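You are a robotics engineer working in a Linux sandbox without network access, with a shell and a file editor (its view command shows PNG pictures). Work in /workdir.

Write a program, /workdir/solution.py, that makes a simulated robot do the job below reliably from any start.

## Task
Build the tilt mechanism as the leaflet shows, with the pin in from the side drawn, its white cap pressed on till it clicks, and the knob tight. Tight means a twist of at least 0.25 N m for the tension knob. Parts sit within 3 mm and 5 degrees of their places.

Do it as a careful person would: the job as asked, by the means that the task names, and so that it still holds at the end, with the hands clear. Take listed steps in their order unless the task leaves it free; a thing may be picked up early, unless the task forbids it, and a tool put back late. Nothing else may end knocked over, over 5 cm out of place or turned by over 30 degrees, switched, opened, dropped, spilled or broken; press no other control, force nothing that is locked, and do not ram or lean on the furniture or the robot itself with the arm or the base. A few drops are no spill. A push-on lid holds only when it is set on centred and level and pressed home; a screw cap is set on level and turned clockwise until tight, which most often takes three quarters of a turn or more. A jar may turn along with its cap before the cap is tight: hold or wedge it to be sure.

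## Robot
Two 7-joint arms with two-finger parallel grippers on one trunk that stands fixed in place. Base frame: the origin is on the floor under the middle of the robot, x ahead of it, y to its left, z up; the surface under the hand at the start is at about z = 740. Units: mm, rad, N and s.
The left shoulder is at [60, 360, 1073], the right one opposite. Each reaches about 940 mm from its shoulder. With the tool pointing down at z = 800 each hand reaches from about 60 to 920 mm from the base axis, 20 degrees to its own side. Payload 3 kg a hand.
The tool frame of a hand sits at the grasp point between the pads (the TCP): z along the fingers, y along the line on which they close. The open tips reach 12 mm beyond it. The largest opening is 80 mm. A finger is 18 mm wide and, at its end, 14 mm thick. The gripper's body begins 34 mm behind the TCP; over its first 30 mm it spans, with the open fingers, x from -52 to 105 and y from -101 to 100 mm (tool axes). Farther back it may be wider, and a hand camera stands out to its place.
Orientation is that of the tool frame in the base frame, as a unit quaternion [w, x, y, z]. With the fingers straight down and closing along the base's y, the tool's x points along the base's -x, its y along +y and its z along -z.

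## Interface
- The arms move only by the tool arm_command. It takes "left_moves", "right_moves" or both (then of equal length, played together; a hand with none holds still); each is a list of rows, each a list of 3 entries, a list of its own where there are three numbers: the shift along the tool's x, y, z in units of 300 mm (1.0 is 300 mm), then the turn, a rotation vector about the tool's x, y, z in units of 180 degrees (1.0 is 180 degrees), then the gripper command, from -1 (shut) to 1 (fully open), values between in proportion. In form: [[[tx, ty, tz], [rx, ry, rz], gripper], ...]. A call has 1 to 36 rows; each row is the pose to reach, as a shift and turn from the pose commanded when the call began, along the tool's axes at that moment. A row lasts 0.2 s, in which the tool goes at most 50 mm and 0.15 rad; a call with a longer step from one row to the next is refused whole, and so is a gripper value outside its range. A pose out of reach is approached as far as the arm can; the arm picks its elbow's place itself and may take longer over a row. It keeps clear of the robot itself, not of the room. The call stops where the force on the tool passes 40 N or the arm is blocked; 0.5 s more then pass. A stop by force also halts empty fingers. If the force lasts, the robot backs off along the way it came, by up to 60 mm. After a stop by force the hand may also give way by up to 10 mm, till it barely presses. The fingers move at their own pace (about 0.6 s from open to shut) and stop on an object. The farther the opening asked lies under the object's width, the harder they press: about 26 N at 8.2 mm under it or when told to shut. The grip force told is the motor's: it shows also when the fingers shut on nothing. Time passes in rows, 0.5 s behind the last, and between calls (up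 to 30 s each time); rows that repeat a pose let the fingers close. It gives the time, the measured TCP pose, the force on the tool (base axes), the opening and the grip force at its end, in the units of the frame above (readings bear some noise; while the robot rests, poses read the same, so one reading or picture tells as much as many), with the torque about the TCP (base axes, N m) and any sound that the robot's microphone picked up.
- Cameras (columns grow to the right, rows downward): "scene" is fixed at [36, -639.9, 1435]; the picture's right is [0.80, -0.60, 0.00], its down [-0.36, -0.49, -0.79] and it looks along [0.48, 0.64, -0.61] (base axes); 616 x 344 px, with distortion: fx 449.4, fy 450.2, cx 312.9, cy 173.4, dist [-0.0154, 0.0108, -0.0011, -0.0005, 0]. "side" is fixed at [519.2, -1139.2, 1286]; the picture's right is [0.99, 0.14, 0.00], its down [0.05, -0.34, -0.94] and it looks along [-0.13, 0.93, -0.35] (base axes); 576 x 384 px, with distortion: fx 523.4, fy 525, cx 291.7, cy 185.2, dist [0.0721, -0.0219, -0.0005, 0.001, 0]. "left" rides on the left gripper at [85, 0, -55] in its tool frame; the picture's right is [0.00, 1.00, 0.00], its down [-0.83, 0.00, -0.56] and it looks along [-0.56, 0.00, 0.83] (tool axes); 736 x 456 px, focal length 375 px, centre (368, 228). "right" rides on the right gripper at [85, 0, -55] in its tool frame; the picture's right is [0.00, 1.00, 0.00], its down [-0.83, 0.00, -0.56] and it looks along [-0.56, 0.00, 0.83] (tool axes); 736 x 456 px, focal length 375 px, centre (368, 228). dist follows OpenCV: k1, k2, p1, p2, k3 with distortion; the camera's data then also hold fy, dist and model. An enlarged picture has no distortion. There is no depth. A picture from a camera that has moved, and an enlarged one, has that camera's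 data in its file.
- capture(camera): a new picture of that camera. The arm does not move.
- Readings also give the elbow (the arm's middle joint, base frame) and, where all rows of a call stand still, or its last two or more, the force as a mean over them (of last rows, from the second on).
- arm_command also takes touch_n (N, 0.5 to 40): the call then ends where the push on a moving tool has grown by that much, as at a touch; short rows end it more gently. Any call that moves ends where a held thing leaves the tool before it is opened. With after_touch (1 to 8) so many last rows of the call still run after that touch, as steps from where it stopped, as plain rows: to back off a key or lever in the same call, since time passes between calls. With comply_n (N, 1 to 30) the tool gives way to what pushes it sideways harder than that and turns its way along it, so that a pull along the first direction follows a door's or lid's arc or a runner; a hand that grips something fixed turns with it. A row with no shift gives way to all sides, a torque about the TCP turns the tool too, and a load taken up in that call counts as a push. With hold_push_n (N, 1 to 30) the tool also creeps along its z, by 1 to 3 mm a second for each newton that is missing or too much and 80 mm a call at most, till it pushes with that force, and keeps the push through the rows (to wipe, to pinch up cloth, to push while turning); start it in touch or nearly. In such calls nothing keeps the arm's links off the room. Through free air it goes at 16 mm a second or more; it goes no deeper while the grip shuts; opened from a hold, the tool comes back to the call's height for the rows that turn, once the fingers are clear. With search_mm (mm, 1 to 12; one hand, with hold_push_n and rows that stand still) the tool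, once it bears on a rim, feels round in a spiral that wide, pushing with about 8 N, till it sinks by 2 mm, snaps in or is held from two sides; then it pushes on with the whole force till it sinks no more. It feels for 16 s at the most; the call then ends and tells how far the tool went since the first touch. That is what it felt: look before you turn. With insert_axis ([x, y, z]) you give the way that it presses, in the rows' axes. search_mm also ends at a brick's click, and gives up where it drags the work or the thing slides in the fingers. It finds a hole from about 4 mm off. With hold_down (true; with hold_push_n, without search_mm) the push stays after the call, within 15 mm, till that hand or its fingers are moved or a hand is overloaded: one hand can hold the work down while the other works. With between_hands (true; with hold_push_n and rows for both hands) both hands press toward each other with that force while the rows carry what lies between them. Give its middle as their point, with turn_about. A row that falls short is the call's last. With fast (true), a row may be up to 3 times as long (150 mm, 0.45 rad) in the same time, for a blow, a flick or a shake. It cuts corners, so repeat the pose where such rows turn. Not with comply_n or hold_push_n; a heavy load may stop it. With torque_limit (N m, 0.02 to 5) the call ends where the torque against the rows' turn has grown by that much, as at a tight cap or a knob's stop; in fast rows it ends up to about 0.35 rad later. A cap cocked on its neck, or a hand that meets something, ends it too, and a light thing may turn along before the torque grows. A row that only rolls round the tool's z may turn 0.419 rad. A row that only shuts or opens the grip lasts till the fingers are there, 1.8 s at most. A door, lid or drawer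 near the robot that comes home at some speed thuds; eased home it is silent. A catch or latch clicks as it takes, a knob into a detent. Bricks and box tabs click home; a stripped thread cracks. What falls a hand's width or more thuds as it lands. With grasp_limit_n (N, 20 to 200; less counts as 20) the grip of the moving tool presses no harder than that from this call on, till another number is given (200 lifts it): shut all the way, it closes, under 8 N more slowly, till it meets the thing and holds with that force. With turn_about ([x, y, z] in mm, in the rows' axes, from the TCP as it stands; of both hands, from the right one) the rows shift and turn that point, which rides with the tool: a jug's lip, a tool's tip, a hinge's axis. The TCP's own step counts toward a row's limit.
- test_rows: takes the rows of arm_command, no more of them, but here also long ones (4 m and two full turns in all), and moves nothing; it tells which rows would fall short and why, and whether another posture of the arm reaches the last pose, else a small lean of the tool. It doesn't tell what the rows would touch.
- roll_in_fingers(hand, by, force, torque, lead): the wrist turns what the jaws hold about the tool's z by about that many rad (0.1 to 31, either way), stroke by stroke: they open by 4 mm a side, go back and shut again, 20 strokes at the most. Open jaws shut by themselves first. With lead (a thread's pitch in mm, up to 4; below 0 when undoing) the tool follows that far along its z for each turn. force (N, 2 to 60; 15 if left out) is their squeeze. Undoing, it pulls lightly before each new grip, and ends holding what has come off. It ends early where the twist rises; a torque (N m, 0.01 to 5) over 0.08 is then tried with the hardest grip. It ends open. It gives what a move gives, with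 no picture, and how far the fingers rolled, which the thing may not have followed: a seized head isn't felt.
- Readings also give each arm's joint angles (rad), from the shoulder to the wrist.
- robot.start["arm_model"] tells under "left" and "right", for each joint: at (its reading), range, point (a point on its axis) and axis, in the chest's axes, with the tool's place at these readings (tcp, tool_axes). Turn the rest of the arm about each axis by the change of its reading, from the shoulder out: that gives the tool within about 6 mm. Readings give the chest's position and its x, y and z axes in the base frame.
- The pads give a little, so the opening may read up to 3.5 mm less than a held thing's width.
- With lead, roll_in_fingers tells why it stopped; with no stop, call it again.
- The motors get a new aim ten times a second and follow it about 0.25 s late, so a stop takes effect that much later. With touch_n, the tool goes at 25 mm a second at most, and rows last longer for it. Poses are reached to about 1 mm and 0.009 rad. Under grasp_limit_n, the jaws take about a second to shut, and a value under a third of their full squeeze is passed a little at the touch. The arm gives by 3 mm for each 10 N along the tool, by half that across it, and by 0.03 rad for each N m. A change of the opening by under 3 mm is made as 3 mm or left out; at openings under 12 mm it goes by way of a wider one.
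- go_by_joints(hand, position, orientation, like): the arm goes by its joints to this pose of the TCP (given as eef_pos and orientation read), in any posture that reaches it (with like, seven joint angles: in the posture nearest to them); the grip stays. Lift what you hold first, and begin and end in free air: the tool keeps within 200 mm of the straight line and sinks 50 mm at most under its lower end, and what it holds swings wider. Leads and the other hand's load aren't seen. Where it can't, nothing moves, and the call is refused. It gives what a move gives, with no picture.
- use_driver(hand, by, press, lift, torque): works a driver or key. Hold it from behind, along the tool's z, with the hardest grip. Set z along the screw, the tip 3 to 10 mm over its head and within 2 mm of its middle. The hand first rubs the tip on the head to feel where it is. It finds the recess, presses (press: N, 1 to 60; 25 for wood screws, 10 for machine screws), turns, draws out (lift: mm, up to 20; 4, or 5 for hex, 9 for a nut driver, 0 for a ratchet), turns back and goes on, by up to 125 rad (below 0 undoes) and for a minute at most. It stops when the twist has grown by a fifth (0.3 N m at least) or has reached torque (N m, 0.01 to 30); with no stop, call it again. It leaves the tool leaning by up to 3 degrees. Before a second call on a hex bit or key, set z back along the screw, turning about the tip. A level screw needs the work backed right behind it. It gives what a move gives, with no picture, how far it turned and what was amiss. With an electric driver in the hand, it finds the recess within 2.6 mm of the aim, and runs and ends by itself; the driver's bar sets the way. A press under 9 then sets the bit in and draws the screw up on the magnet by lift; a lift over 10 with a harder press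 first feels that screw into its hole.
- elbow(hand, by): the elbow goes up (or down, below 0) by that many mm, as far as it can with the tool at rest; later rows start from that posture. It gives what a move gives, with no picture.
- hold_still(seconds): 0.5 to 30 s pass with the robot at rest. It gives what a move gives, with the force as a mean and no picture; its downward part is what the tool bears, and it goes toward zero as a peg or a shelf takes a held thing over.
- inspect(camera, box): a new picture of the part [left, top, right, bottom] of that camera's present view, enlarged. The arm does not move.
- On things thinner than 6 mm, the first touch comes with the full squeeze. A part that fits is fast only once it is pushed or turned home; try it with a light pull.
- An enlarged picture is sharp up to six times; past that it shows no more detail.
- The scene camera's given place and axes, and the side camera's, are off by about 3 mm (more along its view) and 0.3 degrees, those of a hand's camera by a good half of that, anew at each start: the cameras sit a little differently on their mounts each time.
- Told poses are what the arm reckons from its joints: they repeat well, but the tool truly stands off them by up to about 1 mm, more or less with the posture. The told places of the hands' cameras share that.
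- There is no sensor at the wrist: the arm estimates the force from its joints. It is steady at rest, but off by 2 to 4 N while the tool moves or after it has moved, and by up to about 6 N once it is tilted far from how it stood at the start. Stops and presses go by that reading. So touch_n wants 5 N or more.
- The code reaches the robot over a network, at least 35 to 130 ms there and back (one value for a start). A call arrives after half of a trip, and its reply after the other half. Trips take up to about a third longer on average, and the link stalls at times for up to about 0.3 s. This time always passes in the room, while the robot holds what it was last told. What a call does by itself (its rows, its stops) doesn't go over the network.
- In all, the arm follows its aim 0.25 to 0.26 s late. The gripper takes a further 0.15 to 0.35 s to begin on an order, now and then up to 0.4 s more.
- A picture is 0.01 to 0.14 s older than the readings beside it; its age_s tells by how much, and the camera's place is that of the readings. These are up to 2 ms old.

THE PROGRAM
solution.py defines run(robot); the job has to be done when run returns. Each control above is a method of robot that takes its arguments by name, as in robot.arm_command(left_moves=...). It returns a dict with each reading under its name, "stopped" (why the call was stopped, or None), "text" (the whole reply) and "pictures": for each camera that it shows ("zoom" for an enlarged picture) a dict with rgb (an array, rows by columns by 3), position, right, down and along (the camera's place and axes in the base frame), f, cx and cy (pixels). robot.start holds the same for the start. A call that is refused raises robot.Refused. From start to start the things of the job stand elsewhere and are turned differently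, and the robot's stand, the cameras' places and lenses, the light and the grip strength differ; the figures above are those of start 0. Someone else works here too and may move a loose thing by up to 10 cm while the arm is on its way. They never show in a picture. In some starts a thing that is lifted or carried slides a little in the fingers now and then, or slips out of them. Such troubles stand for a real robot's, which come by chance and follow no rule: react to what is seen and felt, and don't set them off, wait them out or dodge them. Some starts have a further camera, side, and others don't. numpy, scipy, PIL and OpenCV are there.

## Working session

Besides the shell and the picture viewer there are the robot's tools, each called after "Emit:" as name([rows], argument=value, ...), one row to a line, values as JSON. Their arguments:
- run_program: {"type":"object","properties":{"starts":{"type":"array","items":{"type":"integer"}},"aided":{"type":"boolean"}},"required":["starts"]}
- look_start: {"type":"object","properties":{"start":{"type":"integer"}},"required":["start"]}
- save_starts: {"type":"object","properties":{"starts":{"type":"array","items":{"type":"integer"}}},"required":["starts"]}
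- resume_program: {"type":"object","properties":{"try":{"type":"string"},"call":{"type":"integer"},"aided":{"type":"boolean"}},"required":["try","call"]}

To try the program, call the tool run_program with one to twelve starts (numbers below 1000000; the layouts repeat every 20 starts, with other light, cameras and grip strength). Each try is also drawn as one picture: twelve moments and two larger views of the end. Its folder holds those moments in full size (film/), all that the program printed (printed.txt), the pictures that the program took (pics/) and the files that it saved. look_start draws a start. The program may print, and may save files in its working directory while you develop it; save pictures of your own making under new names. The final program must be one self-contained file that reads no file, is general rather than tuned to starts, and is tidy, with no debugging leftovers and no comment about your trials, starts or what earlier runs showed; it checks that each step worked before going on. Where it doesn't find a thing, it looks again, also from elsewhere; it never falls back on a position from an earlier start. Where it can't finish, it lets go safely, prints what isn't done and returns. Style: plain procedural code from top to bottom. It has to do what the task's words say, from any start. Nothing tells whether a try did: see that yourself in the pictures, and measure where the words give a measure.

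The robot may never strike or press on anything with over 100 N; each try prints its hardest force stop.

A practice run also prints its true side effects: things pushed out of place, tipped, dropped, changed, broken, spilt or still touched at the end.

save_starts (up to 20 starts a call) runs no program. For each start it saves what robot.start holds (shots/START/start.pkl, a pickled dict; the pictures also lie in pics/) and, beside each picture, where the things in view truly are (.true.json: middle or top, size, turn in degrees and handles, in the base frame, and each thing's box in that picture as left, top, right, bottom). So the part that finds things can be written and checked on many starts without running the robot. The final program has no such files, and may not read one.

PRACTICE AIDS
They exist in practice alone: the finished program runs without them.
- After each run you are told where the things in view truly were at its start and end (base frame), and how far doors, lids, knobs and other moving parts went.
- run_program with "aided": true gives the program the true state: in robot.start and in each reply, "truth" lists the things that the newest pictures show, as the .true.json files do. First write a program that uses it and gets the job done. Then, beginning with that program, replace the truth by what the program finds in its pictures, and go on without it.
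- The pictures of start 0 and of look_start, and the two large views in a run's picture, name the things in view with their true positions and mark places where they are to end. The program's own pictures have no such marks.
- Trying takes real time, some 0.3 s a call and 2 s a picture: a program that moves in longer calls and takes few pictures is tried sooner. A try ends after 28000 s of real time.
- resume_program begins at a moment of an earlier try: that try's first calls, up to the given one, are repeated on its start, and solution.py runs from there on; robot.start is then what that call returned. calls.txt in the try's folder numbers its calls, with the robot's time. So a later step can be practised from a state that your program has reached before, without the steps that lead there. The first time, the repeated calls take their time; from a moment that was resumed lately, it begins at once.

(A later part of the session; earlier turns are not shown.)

```bash
cd /workdir && sed -n 1,400p p5_job.py
```

```text
# ---------------------------------------------------------------- planning

OVER_ALL = TABLE + MAT + BOLT_TOP + 27      # at this height an empty hand is clear of every part
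JAW_ROOM, TIGHT_ROOM = 14, 4                # the jaws open this much wider than a part; less where it is tight
DETOUR = 9                                  # the cost of setting a part down on its way
YAWS = np.array([0, 1, -1, 2, -2, 3, -3, 4, -4, 5, -5, 6]) * PI / 6


def obstacles(but=None):
    """Points on the leaflet, on the things, and under their tops, since a hand has to come down past those."""
    points = np.concatenate([cloud(shape, T) for shape, T in things(but)] + [np.zeros((0, 3))])
    under = [points[points[:, 2] > TABLE + 20 + by][::2] - (0, 0, by) for by in range(12, 72, 12)]
    return np.concatenate([state.leaflet, points, *under])


def clearance(T, boxes, points):
    """The distance, up to 20 mm, from boxes in the frame T to the nearest of the points; below 0 for one within."""
    p = apply(inv(T), points)
    p = p[((p > boxes[:, ::2].min(0) - 20) & (p < boxes[:, 1::2].max(0) + 20)).all(1), None]
    beyond = np.maximum(boxes[:, ::2] - p, p - boxes[:, 1::2])
    return (length(np.maximum(beyond, 0)) + np.minimum(beyond.max(2), 0)).min(initial=20)


def corners(T, boxes):
    """The corners of boxes in the frame T."""
    return apply(T, boxes[:, list(product((0, 1), (2, 3), (4, 5)))].reshape(-1, 3))


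def grasp_boxes(width, room=JAW_ROOM):
    return hand_boxes(width, width + room)


def off_ground(T, boxes):
    """The tool pose, raised as far as it takes to keep the boxes round the hand off the ground."""
    return shifted(T, (0, 0, max(0, depth(corners(T, boxes)) + 1.2)))


def rest_pose(hand):
    return down((540, state.places["mat"][0][1, 3] + SIDE[hand] * 380, 1050))


def is_over(hand, T):
    return apart(tool(hand), at_height(T, tool(hand)[2, 3])) < 30


def effort(hand, T, boxes, points):
    """The cost of a tool pose. It grows with a lack of room, a turned wrist, a far reach and failed tries there."""
    middle, underside = wrist(hand, T)
    stretch, sideways = length(middle - SHOULDER[hand]), abs(middle[1] - state.places["mat"][0][1, 3])
    if stretch > 705 or underside < TABLE + 50 or length((T - rest_pose(OTHER[hand]))[:2, 3]) < 230:
        return np.inf
    raised = off_ground(T, boxes)
    gap = clearance(raised, boxes, points)
    room = 4 * max(0, 1 - gap / 16) ** 2 + 6 * (gap < 2) + 6 * max(0, 1.5 - gap) + (apart(raised, T) / 5) ** 4
    reach = 0.15 * wrist_turn(hand, T)[1] ** 2 + (stretch / 700) ** 8 + (max(0, sideways - 425) / 20) ** 2
    tries = sum(apart(T, old) < 20 for old in state.tried)
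    return room + reach + 4 * tries + apart(tool(hand), T) / 1000 - 1.5 * is_over(hand, T)


def easiest(hand, poses, boxes, points, extra=0):
    """The cost and the number of the best of some tool poses. A wrist that is nearly straight is apt to flip over."""
    costs, best = np.add([effort(hand, T, boxes, points) for T in poses], extra), (np.inf, 0)
    for k in np.argsort(costs):
        if costs[k] >= best[0]:
            break
        q = posture(hand, poses[k])
        if q is not None and posture(hand, shifted(poses[k], (0, 0, 110))) is not None:
            best = min(best, (costs[k] + 2 * max(0, 1 - q[5] * np.cos(q[4]) / 0.3) * min(1, abs(q[4])), k))
    return best


def cheapest(plans):
    return min(plans, key=lambda plan: plan.cost, default=SimpleNamespace(cost=np.inf))


def best_turn(hand, name, place, grip, room, points):
    """The cost of a grip on a part at a place, in the best of the turns that leave the part the same, and that grip."""
    part = PARTS[name]
    cost, k = easiest(hand, [place @ fold @ grip for fold in part.folds], grasp_boxes(part.width, room), points)
    return cost, part.folds[k] @ grip


def arrival(name, place, target, grips, hands):
    """The least cost of holding a part at the target, once it has left its place."""
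    points = obstacles(but=place)
    return min(best_turn(hand, name, target, grip, JAW_ROOM, points)[0] for hand in hands for grip in grips)


def plan_grasp(name, place, target, grips, hands):
    """The best way to take an upright part from its place to the target (None: anywhere)."""
    points, plans = obstacles(but=place), []
    upright = place[2, 2] > (0.8 if name in ("plate", "housing", *CRADLES) else 0.97)
    for hand, (rank, grip) in product(hands, enumerate(grips)) if upright else ():
        cost, turned = best_turn(hand, name, place, grip, TIGHT_ROOM, points)
        if target is not None and cost < np.inf:
            cost += best_turn(hand, name, target, grip, JAW_ROOM, points)[0]
        plans.append(SimpleNamespace(cost=cost + 0.4 * rank, hand=hand, place=place, grip=turned, point=HUBS[name],
                                     width=PARTS[name].width, ready=target is not None, last_tilt=None))
    return cheapest(plans)


def jaw_yaws(name, place, axis, on_ends):
    """The yaws at which the jaws can close on a part whose axis is given, each with a skew that may be added."""
    if abs(axis[2]) < 0.88:
        return product(np.arctan2(axis[1], axis[0]) + np.array([0, PI]) + PI / 2 * on_ends, (0, -0.35, 0.35))
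    return product(yaw_of(place) + np.array([-PI / 2, PI / 2]) if name == "housing" else np.arange(24) * PI / 12, [0])


def righting_grasps(name, place, point, width, on_ends):
    """Tool poses that take a part at a point, each with the tilt of the hand that then turns the part toward upright,
    and the cost of that. Jaws on its ends can only carry it elsewhere."""
    axis = place[:3, 0 if name in CRADLES else 2]
    period = PI if name in ("stop", "spring", *CRADLES) else 2 * PI
    tilts, offsets = (-0.55, -0.4, -0.2, 0, 0.3, 0.6, 0.9), list(product((0, -5, 5), [0], (0, -7)))
    for (yaw, skew), tilt, offset in product(jaw_yaws(name, place, axis, on_ends), tilts, offsets):
        pitch = np.arctan2(axis[:2] @ (np.cos(yaw), np.sin(yaw)), axis[2]) - PI / 2 * (name in CRADLES)
        wanted = tilt - pitch * (not on_ends) + period * np.arange(-1, 3)
        left_over = np.abs(wanted - np.clip(wanted, -0.55, 1.2))
        last = np.clip(wanted[left_over.argmin()], -0.55, 1.2)
        aimed = down(apply(place, point), yaw + skew, tilt)
        grasp = off_ground(aimed @ pose(offset), grasp_boxes(width))
        cost = 3 * left_over.min() + 3 * max(0, last - 1) + 0.3 * abs(last) + (apart(grasp, aimed) / 10) ** 4
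        yield grasp, last, cost + length(offset) / 4 + 25 * abs(skew) + on_ends * (3 + 100 * axis[2] ** 2)


def plan_righting(name, place):
    """The best way to take a part, however it lies, and set it down more upright."""
    points, plans = obstacles(but=place), []
    for hand, (point, width, on_ends) in product(SIDE, HOLDS[name]):
        grasps, lasts, extra = zip(*righting_grasps(name, place, point, width, on_ends))
        cost, k = easiest(hand, grasps, grasp_boxes(width, TIGHT_ROOM), points, extra)
        plans.append(SimpleNamespace(cost=cost, hand=hand, place=place, grip=inv(place) @ grasps[k], point=point,
                                     width=width, ready=False, last_tilt=lasts[k]))
    return cheapest(plans)


def plan_detour(name, place, target, grips, hands):
    """The best way to take a part that is to be set down once on its way to the target."""
    plan = plan_grasp(name, place, None, PARTS[name].grips, SIDE)
    if name != "plate":
        plan = cheapest([plan, plan_righting(name, place)])
    plan.cost += DETOUR + arrival(name, place, target, grips, hands)
    return plan


def plan_pick(name, target, grips, hands):
    """The best way to take a part to the target, straight or by a detour. One that lies in the way there goes first."""
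    places = [T for T in locate(name) if length((T - target)[:2, 3]) < 45] or locate(name)
    plan = cheapest(plan_grasp(name, place, target, grips, hands) for place in places)
    if plan.cost > DETOUR:
        plan = cheapest([plan] + [plan_detour(name, place, target, grips, hands) for place in places])
    if plan.cost == np.inf:
        state.places[name] = []
        raise Setback(f"neither hand can take the {name}")
    return plan


def free_places(name, lean):
    """Poses on the bare table beside the mat where a part that leans so has room, the nearest to the mat first."""
    mat, near = state.places["mat"][0], cKDTree(obstacles()[:, :2])
    spots = [(x, y) for x in range(-170, 71, 30) for y in range(-420, 421, 30)]
    for spot in sorted(spots, key=lambda spot: length(np.add(spot, (60, 0)))):
        for yaw in YAWS:
            T = resting(name, flat(*(mat[:2, 3] + spot), 0, yaw) @ lean @ pose(-MIDDLES[name]))
            outline = cloud(SHAPES[name], T)[::3]
            off_mat = (np.abs(apply(inv(mat), outline)[:, :2]) > (138, 118)).any(1).all()
            if off_mat and near.query(outline[:, :2])[0].min() > 25:
                yield T


def work_place():
    """Where the plate is to stand: on the mat, bolt end away, with room round it and in both arms' reach."""
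    mat, near = state.places["mat"][0], cKDTree(obstacles(but=next(iter(state.places["plate"]), None))[:, :2])
    outline = trace(SHAPES["plate"][0]["section"], 0, 6)[:, :2]
    sides = np.array([(x, y) for x in (-30, 0, 30) for y in (-90, -60, 60, 90)])

    def cost(at):
        gaps = np.array([near.query(at + points)[0].min() for points in (outline, sides)])
        far = [length(at + (BOLT_X, 0) - shoulder[:2]) - 740 for shoulder in SHOULDER.values()]
        return length(at - mat[:2, 3]) + 3 * max(0, *far) + np.maximum(0, 25 - gaps) ** 2 @ (1, 0.3)
    spots = [mat[:2, 3] + (x, y) for x in range(-66, 31, 6) for y in range(-60, 61, 6)]
    return flat(*min(spots, key=cost), TABLE + MAT)


# ---------------------------------------------------------------- carrying

def rise(hand, z):
    if tool(hand)[2, 3] < z - 3:
        go(hand, at_height(tool(hand), z), 6)


def straighten(hand):
    """Bring an arm whose elbow or wrist has drifted round back into its usual posture, high above the work."""
    q = state.reading[hand + "_joint angles"]
    if abs(q[2]) < 0.6 and abs(q[4]) < 2:
        return
    high = at_height(tool(hand), max(950, tool(hand)[2, 3]))
    move({hand: high})
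    goal = next(T for T in (high, down(high[:3, 3]), rest_pose(hand)) if posture(hand, T) is not None)
    with suppress(Setback):
        call("go_by_joints", hand=hand, position=list(goal[:3, 3]), like=list(posture(hand, goal)),
             orientation=list(np.roll(Rotation.from_matrix(goal[:3, :3]).as_quat(), 1)))
    check_hold(hand)


def clear_height(hand, T, points):
    """The least height at which the hand passes a pose: over everything if it is empty, else low over what is there."""
    bodies, z = [(np.eye(4), hand_boxes(0, 80))], OVER_ALL
    if hand in state.held:
        held = state.held[hand]
        bodies.append((held.pose, BOUNDS[held.name].reshape(1, 6)))
        z = T[2, 3] + TABLE + 22 - min(corners(T @ at, boxes)[:, 2].min() for at, boxes in bodies)
    while z < 1060 and min(clearance(at_height(T, z) @ at, boxes, points) for at, boxes in bodies) < 12:
        z += 6
    return z + state.headroom


def travel(hand, goal):
    """Go across to the goal, or to the least clear height above it, rising where something is in the way."""
    straighten(hand)
    points, poses = obstacles(), [tool(hand)] + way(hand, tool(hand), goal, 22 if hand in state.held else 36)
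    z = np.array([clear_height(hand, T, points) for T in poses])
    end = at_height(goal, max(z[-1], goal[2, 3]))
    z[0], z[-1] = max(z[0], tool(hand)[2, 3]), end[2, 3]
    z = np.max([z, np.r_[z[1:], 0], np.r_[0, z[:-1]]], 0)
    z = np.minimum(np.maximum.accumulate(z), np.maximum.accumulate(z[::-1])[::-1])
    z = [np.max(z - 24 * np.abs(np.arange(len(z)) - k)) for k in range(len(z))]
    rise(hand, z[0])
    stopped = follow({hand: [at_height(T, height) for T, height in zip(poses[1:], z[1:])]})
    if stopped:
        state.headroom = min(state.headroom + 30, 60)
        raise Setback(f"the {hand} hand was stopped on its way: {stopped}")
    straighten(hand)
    if apart(tool(hand), end) > 6:
        go(hand, end, 6, 20)


def rest(hand):
    if apart(tool(hand), rest_pose(hand)) > 10:
        travel(hand, rest_pose(hand))


def approach(hand, goal):
    """Travel to the goal with the other hand out of the way; where this one blocks the other, it gives way first."""
    try:
        rest(OTHER[hand])
    except Setback:
        rest(hand)
        rest(OTHER[hand])
    travel(hand, goal)


def forget(name, place):
    state.places[name] = [old for old in state.places[name] if old is not place]


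def hover_over(name, target, grips, hands):
    """Bring a hand over a part, and see that it is there. Tells the plan for taking it."""
    for looks_taken in range(7):
        plan = plan_pick(name, target, grips, hands)
        hand, grasp = plan.hand, plan.place @ plan.grip
        if looks_taken and is_over(hand, grasp):
            return plan
        state.jaws[hand] = 80.0
        state.tried.append(grasp)
        approach(hand, grasp)
        state.tried.pop()
        if in_sight(camera_view(hand), apply(plan.place, MIDDLES[name]) - (0, 0, 15)):
            T, share = see(hand, name, plan.place, 2.5, spin=0.04, starts=LOOKS[name].alike, reach=5)
            forget(name, plan.place)
            if share > sure(name):
                state.places[name].append(settled(name, T))
        notice(hand)
    raise Setback(f"the {name} does not stay in its place")


def pick_up(name, target, grips, hands):
    """Take a part, if possible in a grip in which it can reach the target. Tells the hand."""
    plan = hover_over(name, target, grips, hands)
    hand, width, grasp = plan.hand, plan.width, off_ground(plan.place @ plan.grip, grasp_boxes(plan.width))
    room = JAW_ROOM if clearance(grasp, grasp_boxes(width), obstacles(but=plan.place)) > 2 else TIGHT_ROOM
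    state.tried.append(plan.place @ plan.grip)
    set_jaws(hand, width + room)
    creep(hand, shifted(grasp, 28 * ((0, 0, 1) - grasp[2, 1] * grasp[:3, 1])))
    T, share = see(hand, name, plan.place)
    if share < sure(name) - 0.05 or apart(T, plan.place) > 10:
        forget(name, plan.place)
        raise Setback(f"the {name} is not under the hand")
    T = settled(name, T)
    moved = shifted(plan.place @ plan.grip, apply(T, plan.point) - apply(plan.place, plan.point))
    grasp = off_ground(moved if abs(T[2, 2]) < 0.97 else T @ plan.grip, grasp_boxes(width))
    if name in CRADLES:
        set_jaws(hand, width + TIGHT_ROOM)      # the fingers pass over the lugs of a cradle, not beside them
    move({hand: grasp}, 10, touch_n=8)
    if apart(tool(hand), grasp) > 5.5:
        raise Setback(f"the fingers met something beside the {name}")
    set_jaws(hand, width + TIGHT_ROOM)
    set_jaws(hand, 0, 20)
    if not -5 < opening(hand) - width < min(9, width / 2):
        set_jaws(hand, width + room)
        raise Setback(f"the fingers missed the {name}")
    if PARTS[name].force > 20:
        set_jaws(hand, 0, PARTS[name].force)
    state.tried.pop()
    taken = inv(tool(hand)) @ T
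    lean = np.eye(4) if plan.last_tilt is None else pose(turn=six(down((0, 0, 0), 0, plan.last_tilt) @ taken)[3:])
    state.held[hand] = SimpleNamespace(name=name, width=width, pose=taken, taken=taken, source=T, lean=lean,
                                       ready=plan.ready)
    forget(name, plan.place)
    if apart(T, target) > 90:
        rise(hand, tool(hand)[2, 3] + 20)
    return hand


def let_go(hand):
    """Open the jaws and go straight up. Tells where the part was left."""
    held = state.held.pop(hand)
    T = tool(hand) @ held.pose
    set_jaws(hand, opening(hand) + JAW_ROOM - 2)
    go(hand, shifted(tool(hand), (0, 0, 55)), 6, 20)
    return T


def tool_over(hand, place):
    """The tool pose that brings the held part to a place, or as near to it as the ground lets the hand come."""
    return off_ground(place @ inv(state.held[hand].pose), grasp_boxes(state.held[hand].width))


def set_down(hand, place):
    """Carry the held part to a place, lower it till it or the hand is down, and let it go."""
    held = state.held[hand]
    approach(hand, tool_over(hand, place))
    seen = check_grip(hand)
    goal = tool_over(hand, shifted(place, (0, 0, -1.5)))
    if seen:
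        creep(hand, at_height(goal, max(tool(hand)[2, 3], goal[2, 3] + 10)), 6)
    move({hand: goal}, 2.5, touch_n=8)
    if seen and tool(hand)[2, 3] > goal[2, 3] + 7:
        go(hand, shifted(tool(hand), (0, 0, 60)), 6, 20)
        notice(hand)
        raise Setback(f"something is in the way of the {held.name}")
    state.places[held.name].append(left_lying(held.name, let_go(hand)))


def put_aside(hand, cost_from=lambda place: 0):
    """Set the held part down on the best of the nearest free places, or else where it came from."""
    held, points, options = state.held[hand], obstacles(), []
    for place in free_places(held.name, held.lean):
        cost = easiest(hand, [tool_over(hand, place)], grasp_boxes(held.width), points)[0]
        later = cost_from(left_lying(held.name, place)) if cost < 5 and apart(place, held.source) > 30 else np.inf
        if later < DETOUR - 1:
            options.append((cost + later, place))
        if len(options) == 12:
            break
    set_down(hand, min(options, key=lambda option: option[0], default=(0, held.source))[1])


def fetch(name, target, grips=None, hands=SIDE):
    """Get a part in hand for the target, if need be by way of a place from which it can be taken so."""
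    grips = grips or PARTS[name].grips
    for _ in range(5):
        hand = holder(name) or pick_up(name, target, grips, hands)
        if state.held[hand].ready:
            return hand
        least = arrival(name, None, target, grips, hands)
        put_aside(hand, lambda place: plan_grasp(name, place, target, grips, hands).cost - least)
    raise Setback(f"the {name} can't be taken so that it reaches its place")


# ---------------------------------------------------------------- the steps of the leaflet

NUDGES = [(0, 0), (0, 0), (1, 0), (-1, 0), (0, 1), (0, -1)]      # mm off the aim, try after try


def place_plate():
    """Stand the plate so that the left hand reaches the pin's side and the right hand the cap's."""
    if not holder("plate") and apart(locate("plate")[0], work_place()) < 12:
        return
    place = work_place()
    hand = fetch("plate", place)
    set_down(hand, place)
    check_plate(hand)
    if apart(plate(), place) > 20:
        raise Setback("the plate does not stand where it should")


def short_of(name, seat, by):
    """The pose of a part that has this far to go to its seat."""
    return plate() @ seat @ pose((-by, 0, 0) if name in CRADLES else (0, 0, by))


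def still_to_go(name, seat, T):
    """How far a part at pose T has to go to its seat, and how far it is off the line that leads there."""
    x, y, z = (inv(plate() @ seat) @ T)[:3, 3]
    return (-x, np.hypot(y, z)) if name in CRADLES else (z, np.hypot(x, y))


def held_short(hand, seat):
```

```bash
cd /workdir && sed -n 401,730p p5_job.py
```

```text
    """How far the held part has to go to its seat."""
    return still_to_go(state.held[hand].name, seat, tool(hand) @ state.held[hand].pose)[0]


def tool_short_of(hand, seat, by):
    return short_of(state.held[hand].name, seat, by) @ inv(state.held[hand].pose)


def has_shifted(held):
    """Whether a part sits in the fingers far otherwise than it was taken, a turn about its own upright aside."""
    taken = held.taken @ flat(0, 0, 0, yaw_of(inv(held.taken) @ held.pose))
    return (np.abs(six(held.pose @ inv(taken))) > (7, 7, 7, 0.2, 0.2, 0.2)).any()


def go_round(hand, goal, seat):
    """Come up beside a peg, so that nothing is carried over the gap between the cheeks, where the fingers can't go."""
    end, side = np.sign(seat[0, 3]), np.sign(apply(inv(plate()), tool(hand)[:3, 3])[1])
    beside = shifted(goal, plate()[:3, :2] @ (15 * end, 85 * side) + (0, 0, 10))
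    if easiest(hand, [beside], grasp_boxes(0, 0), state.leaflet)[0] < DETOUR:
        approach(hand, beside)


def line_up(hand, seat):
    """Bring the held part in line with its seat, a little before it meets anything. Tells the seat as it is aimed at."""
    held = state.held[hand]
    folds, back = PARTS[held.name].folds, PARTS[held.name].entry + 12
    to_go, aside = still_to_go(held.name, seat, tool(hand) @ held.pose)
    if aside < 6 and -3 < to_go < back - 3:
        go(hand, shifted(tool(hand), (short_of(held.name, seat, back) - short_of(held.name, seat, to_go))[:3, 3]), 6, 10)
    poses = [tool_short_of(hand, seat @ fold, 0) for fold in folds]
    cost, k = easiest(hand, poses, grasp_boxes(held.width), obstacles())
    seat, held.ready = seat @ folds[k], cost < np.inf
    if not held.ready:
        raise Setback(f"the {hand} hand can't bring the {held.name} to its place")
    if held.name == "stop" and aside > 100:
        go_round(hand, tool_short_of(hand, seat, back), seat)
    if apart(tool(hand), tool_short_of(hand, seat, back)) > 25:
        approach(hand, tool_short_of(hand, seat, back))
    for _ in range(3):
        check_plate(hand)
        held.ready = check_grip(hand) and not has_shifted(held)
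        if not held.ready:
            raise Setback(f"the {held.name} has shifted in the fingers")
        if apart(tool(hand), tool_short_of(hand, seat, back)) < 10:
            break
        creep(hand, at_height(tool_short_of(hand, seat, back), tool(hand)[2, 3]), 6)
        creep(hand, tool_short_of(hand, seat, back))
    return seat


def lower_onto(hand, seat):
    """Lower the held part over its peg or the bolt, down to its seat."""
    name = state.held[hand].name
    part = PARTS[name]
    for nudge in NUDGES:
        aim = pose((*nudge, 0)) @ line_up(hand, seat)
        creep(hand, tool_short_of(hand, aim, part.entry + 3), 0.8)
        for push in (8, 16):
            move({hand: tool_short_of(hand, aim, part.drop - 1.5)}, 10, touch_n=push)
            if held_short(hand, aim) < part.drop + 2:
                return
            if held_short(hand, aim) > part.entry - 4:
                break
    raise Setback(f"the {name} does not go on")


def see_seated(hand, name, seat):
    """The pose of a part that should be in its seat or on the way in, and how well it matches."""
    try:
        check_plate(hand)
    except Setback:
        approach(hand, locate("plate")[0] @ down(seat[:3, 3] + (0, 0, 70)))
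        check_plate(hand)
    T, share = see(hand, name, plate() @ seat, tilt=0.03)
    if share > sure(name):
        return T, share
    on_the_way = [inv(plate() @ seat) @ short_of(name, seat, by) for by in np.arange(0, PARTS[name].entry + 6, 6)]
    return max((T, share), see(hand, name, plate() @ seat, 3, 0.1, starts=on_the_way, reach=6), key=lambda m: m[1])


def check_seated(hand, name, seat, last):
    """Look whether a part that left the fingers at pose last is in its seat; if it isn't, it counts as loose again."""
    seat = seat @ flat(0, 0, 0, yaw_of(inv(plate() @ seat) @ last) * (len(PARTS[name].folds) > 1))
    state.built.append((name, seat))
    try:
        T, share = see_seated(hand, name, seat)
    finally:
        state.built.pop()
    off = six(inv(plate() @ seat) @ T)
    if share < sure(name) - 0.1 or length(off[:3]) > 3 or length(off[3:5]) > 0.08:
        if share > sure(name):
            state.places[name].append(settled(name, T))
        raise Setback(f"the {name} is not in its seat")
    state.built.append((name, seat))


def is_built(name, seat):
    """Whether a part is in its seat already; one that slipped out of the fingers there may have gone into it."""
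    locate("plate")
    hand, last = state.slipped.pop(name, (None, None))
    if hand and np.less(still_to_go(name, seat, last), (PARTS[name].entry + 60, 15)).all():
        check_seated(hand, name, seat, last)
    return any(kind == name and length((T - seat)[:2, 3]) < 10 for kind, T in state.built)


def stack(name, seat):
    """Fetch a part that goes on from above, and seat it."""
    if not is_built(name, seat):
        hand = fetch(name, short_of(name, seat, PARTS[name].drop))
        lower_onto(hand, seat)
        check_seated(hand, name, seat, let_go(hand))


def slide_in(hand, seat, stages, enough):
    """Push the held pin or cap toward its seat in stages, looking after each whether the plate gave way instead,
    till it has no more than enough to go; then open the jaws. Tells where it was left."""
    held = state.held[hand]
    for sideways, up in NUDGES:
        aim = line_up(hand, seat) @ pose((0, sideways, up))
        outside = tool(hand)
        creep(hand, tool_short_of(hand, aim, PARTS[held.name].entry + 3.5), 0.8)
        try:
            for stage in stages:
                move({hand: tool_short_of(hand, aim, stage)}, 10, touch_n=9)
                check_plate(hand)
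                if held_short(hand, aim) > stage + 3:
                    break
            if held_short(hand, aim) < enough:
                return let_go(hand)
        finally:
            if hand in state.held:
                go(hand, outside, 6, 10)
    raise Setback(f"the {held.name} does not slide to its place")


def fingertips_at(name, gap):
    """The tool pose with the shut fingertips this far behind the seated pin's head or the cap.
    The hands lean apart, so that both wrists have room."""
    lean = down((0, 0, 0), 0, -0.55 if name == "pin" else -0.33)
    return short_of(name, SEATS[name], gap - BOUNDS[name][0, 0]) @ lean @ pose((8.6, 0, -9.5))


def bring_fingertips(hand, name):
    """Set the shut fingertips against the pin's head or the cap."""
    set_jaws(hand, 0, 20)
    if apart(tool(hand), fingertips_at(name, 0)) > 25:
        travel(hand, fingertips_at(name, 14))
        check_plate(hand)
        creep(hand, fingertips_at(name, 14))
        check_plate(hand)
    move({hand: fingertips_at(name, 0.3)}, 10, touch_n=8)


def insert_pin():
    """Push the pin from the left through cheeks and housing."""
    seat = SEATS["pin"]
    if not is_built("pin", seat):
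        hand = fetch("pin", plate() @ seat, hands=["left"])
        last = slide_in(hand, seat, (PARTS["pin"].entry - 13, 30, 6, -0.5), 9)
        if still_to_go("pin", seat, last)[0] > 1.5:
            bring_fingertips(hand, "pin")
            go(hand, shifted(fingertips_at("pin", 5), (0, 0, 50)), 6, 20)
        check_seated(hand, "pin", seat, last)


def fit_cap():
    """Slide the cap on the pin's tip, and press head and cap together between the fingertips till it clicks."""
    seat = SEATS["cap"]
    if not is_built("cap", seat):
        line_up(fetch("cap", plate() @ seat, hands=["right"]), seat)
        bring_fingertips("left", "pin")
        state.clicked = False
        slide_in("right", seat, (0,), PARTS["cap"].entry - 6)
        state.built.append(("cap", seat))
    bring_fingertips("left", "pin")
    bring_fingertips("right", "cap")
    inward = {hand: -SIDE[hand] * plate()[:3, 1] for hand in SIDE}
    for _ in range(14):
        squeeze = np.mean([-inward[hand] @ state.reading[hand + "_force"] for hand in SIDE])
        if state.clicked or abs(squeeze) > 33:
            break
        call("arm_command", **{hand + "_moves": [row(hand, pose(0.8 * inward[hand] @ tool(hand)[:3, :3]))] * 2
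                               for hand in SIDE})
    move({hand: shifted(tool(hand), -15 * inward[hand]) for hand in SIDE}, 10)
    state.jaws.update(left=40, right=40)
    move({hand: shifted(tool(hand), (0, 0, 50)) for hand in SIDE}, 20)
    check_plate("right")
    T, share = see("right", "cap", plate() @ seat, tilt=0.03)
    if not state.clicked or share > sure("cap") and still_to_go("cap", seat, T)[0] > 2.5:
        state.clicked, state.slipped["cap"] = False, ("right", plate() @ state.built.pop()[1])
        raise Setback("the cap has not clicked home")


def straddle_knob(hand):
    """Put the open fingers on two opposite flats of the knob, in the middle of the wrist's range.
    Tells how far the knob has to go down its thread."""
    set_jaws(hand, 68)
    if length((tool(hand) - plate() @ SEATS["knob"])[:2, 3]) > 12:
        approach(hand, plate() @ SEATS["knob"] @ down((0, 0, 60)))
    check_plate(hand)
    last = plate() @ state.built[-1][1]
    knob, share = see(hand, "knob", last, 2, 0.02, starts=LOOKS["knob"].alike, reach=5)
    if share < sure("knob") - 0.1:
        state.built.pop()
        state.slipped["knob"] = hand, last
        raise Setback("the knob is not seen on the bolt")
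    state.built[-1] = "knob", inv(plate()) @ knob
    grasps = [level(knob) @ fold @ PARTS["knob"].grips[0] for fold in PARTS["knob"].folds]
    grasp = min(grasps, key=lambda T: abs(wrist_turn(hand, T)[1] - 0.5))
    creep(hand, grasp, 1.2)
    return (knob - plate())[2, 3] - KNOB_HOME_Z


def roll(hand, by):
    stopped = call("roll_in_fingers", hand=hand, by=by, force=20, torque=0.35, lead=THREAD_PITCH)["stopped"]
    state.jaws[hand] = min(80, opening(hand))
    state.built[-1] = "knob", inv(plate()) @ level(tool(hand) @ inv(PARTS["knob"].grips[0]))
    return stopped


def twists(hand, count):
    return np.array([call("hold_still", seconds=0.5)[hand + "_torque"][2] for _ in range(count)])


def tighten(hand):
    """Turn the straddled knob in small steps, bearing down to keep the plate still. Tells whether it got tight.
    The reading swings between the twist at which the knob gives and lower ones, so the second highest counts."""
    unloaded, tight = twists(hand, 3).mean(), False
    set_jaws(hand, PARTS["knob"].width + 4)
    set_jaws(hand, 0, 20)
    set_jaws(hand, 0)
    for _ in range(7):
        rows = [row(hand, flat(0, 0, 0, angle)) for angle in (0, 0, 0.05, 0.1, 0.15, 0.15)]
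        call("arm_command", hold_push_n=22, **{hand + "_moves": rows})
        tight = np.sort(twists(hand, 10))[-2] - unloaded > SURELY_TIGHT
        if tight:
            break
    set_jaws(hand, 68)
    rise(hand, OVER_ALL + 56)
    return tight


def fit_knob():
    """Set the knob on the bolt, run it down, and turn it, bearing down to keep the plate still, till it is tight."""
    if not is_built("knob", SEATS["knob"]):
        hand = state.turning_hand = fetch("knob", plate() @ SEATS["knob"], PARTS["knob"].grips[:1])
        lower_onto(hand, SEATS["knob"])
        state.built.append(("knob", inv(plate()) @ tool(hand) @ state.held.pop(hand).pose))
        roll(hand, 2 * PI)
    hand = state.turning_hand
    for _ in range(8):
        to_turn = straddle_knob(hand) / THREAD_PITCH * 2 * PI
        if roll(hand, float(np.clip(to_turn + 3, 3, 16))) and to_turn < 14:
            break
    for _ in range(3):
        if straddle_knob(hand) > 2:
            raise Setback("the knob has not run down the bolt")
        if tighten(hand):
            return
    raise Setback("the knob does not get tight")


# ---------------------------------------------------------------- the job

def clear_hands():
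    """After a setback, lift both hands off the work, and open those that are empty."""
    for hand in SIDE:
        try:
            if hand not in state.held and opening(hand) > 3:
                set_jaws(hand, max(opening(hand) + 4, state.jaws[hand]))
            rise(hand, clear_height(hand, tool(hand), obstacles()))
            if hand not in state.held:
                set_jaws(hand, 80)
        except Setback as why:
            print(why)


def attempt(what, step, *arguments):
    """Do a step, again after each setback or fault. Tells whether it worked."""
    state.headroom = 0
    for _ in range(12):
        try:
            step(*arguments)
            return True
        except Exception as why:
            print(f"{what}: {why}")
            clear_hands()
    return False


def leave():
    """Put down what is still held, and take the hands away."""
    for hand in list(state.held):
        put_aside(hand)
    for hand in SIDE:
        if state.places["mat"]:
            rest(hand)


def begin(robot):
    vars(state).update(
        robot=robot, reading=robot.start, jaws={hand: 80.0 for hand in SIDE}, clicked=False, turning_hand="right",
        cameras={hand: SimpleNamespace(share=-1) for hand in SIDE}, grey={}, white=np.zeros(CELLS), mat_score=0,
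        places={name: [] for name in LOOKS}, cradles={}, leaflet=np.zeros((0, 3)), held={}, slipped={}, built=[],
        tried=[])
    state.aim = {hand: tool(hand) for hand in SIDE}
    for hand in SIDE:
        calibrate(hand)


STEPS = [("finding the parts", survey, 3),
         ("placing the plate", place_plate),
         ("the first rubber stop", stack, "stop", SEATS["stops"][0]),
         ("the second rubber stop", stack, "stop", SEATS["stops"][1]),
         ("the housing", stack, "housing", SEATS["housing"]),
         ("the pin", insert_pin),
         ("the cap", fit_cap),
         ("the cup", stack, "cup", SEATS["cup"]),
         ("the spring", stack, "spring", SEATS["spring"]),
         ("the cover", stack, "cover", SEATS["cover"]),
         ("the knob", fit_knob)]


def run(robot):
    begin(robot)
    steps = list(STEPS)
    while steps and attempt(*steps[0]):
        steps.pop(0)
    attempt("leaving", leave)
    print("Not done: " + ", ".join(step[0] for step in steps) if steps else "The tilt mechanism is built.")
```

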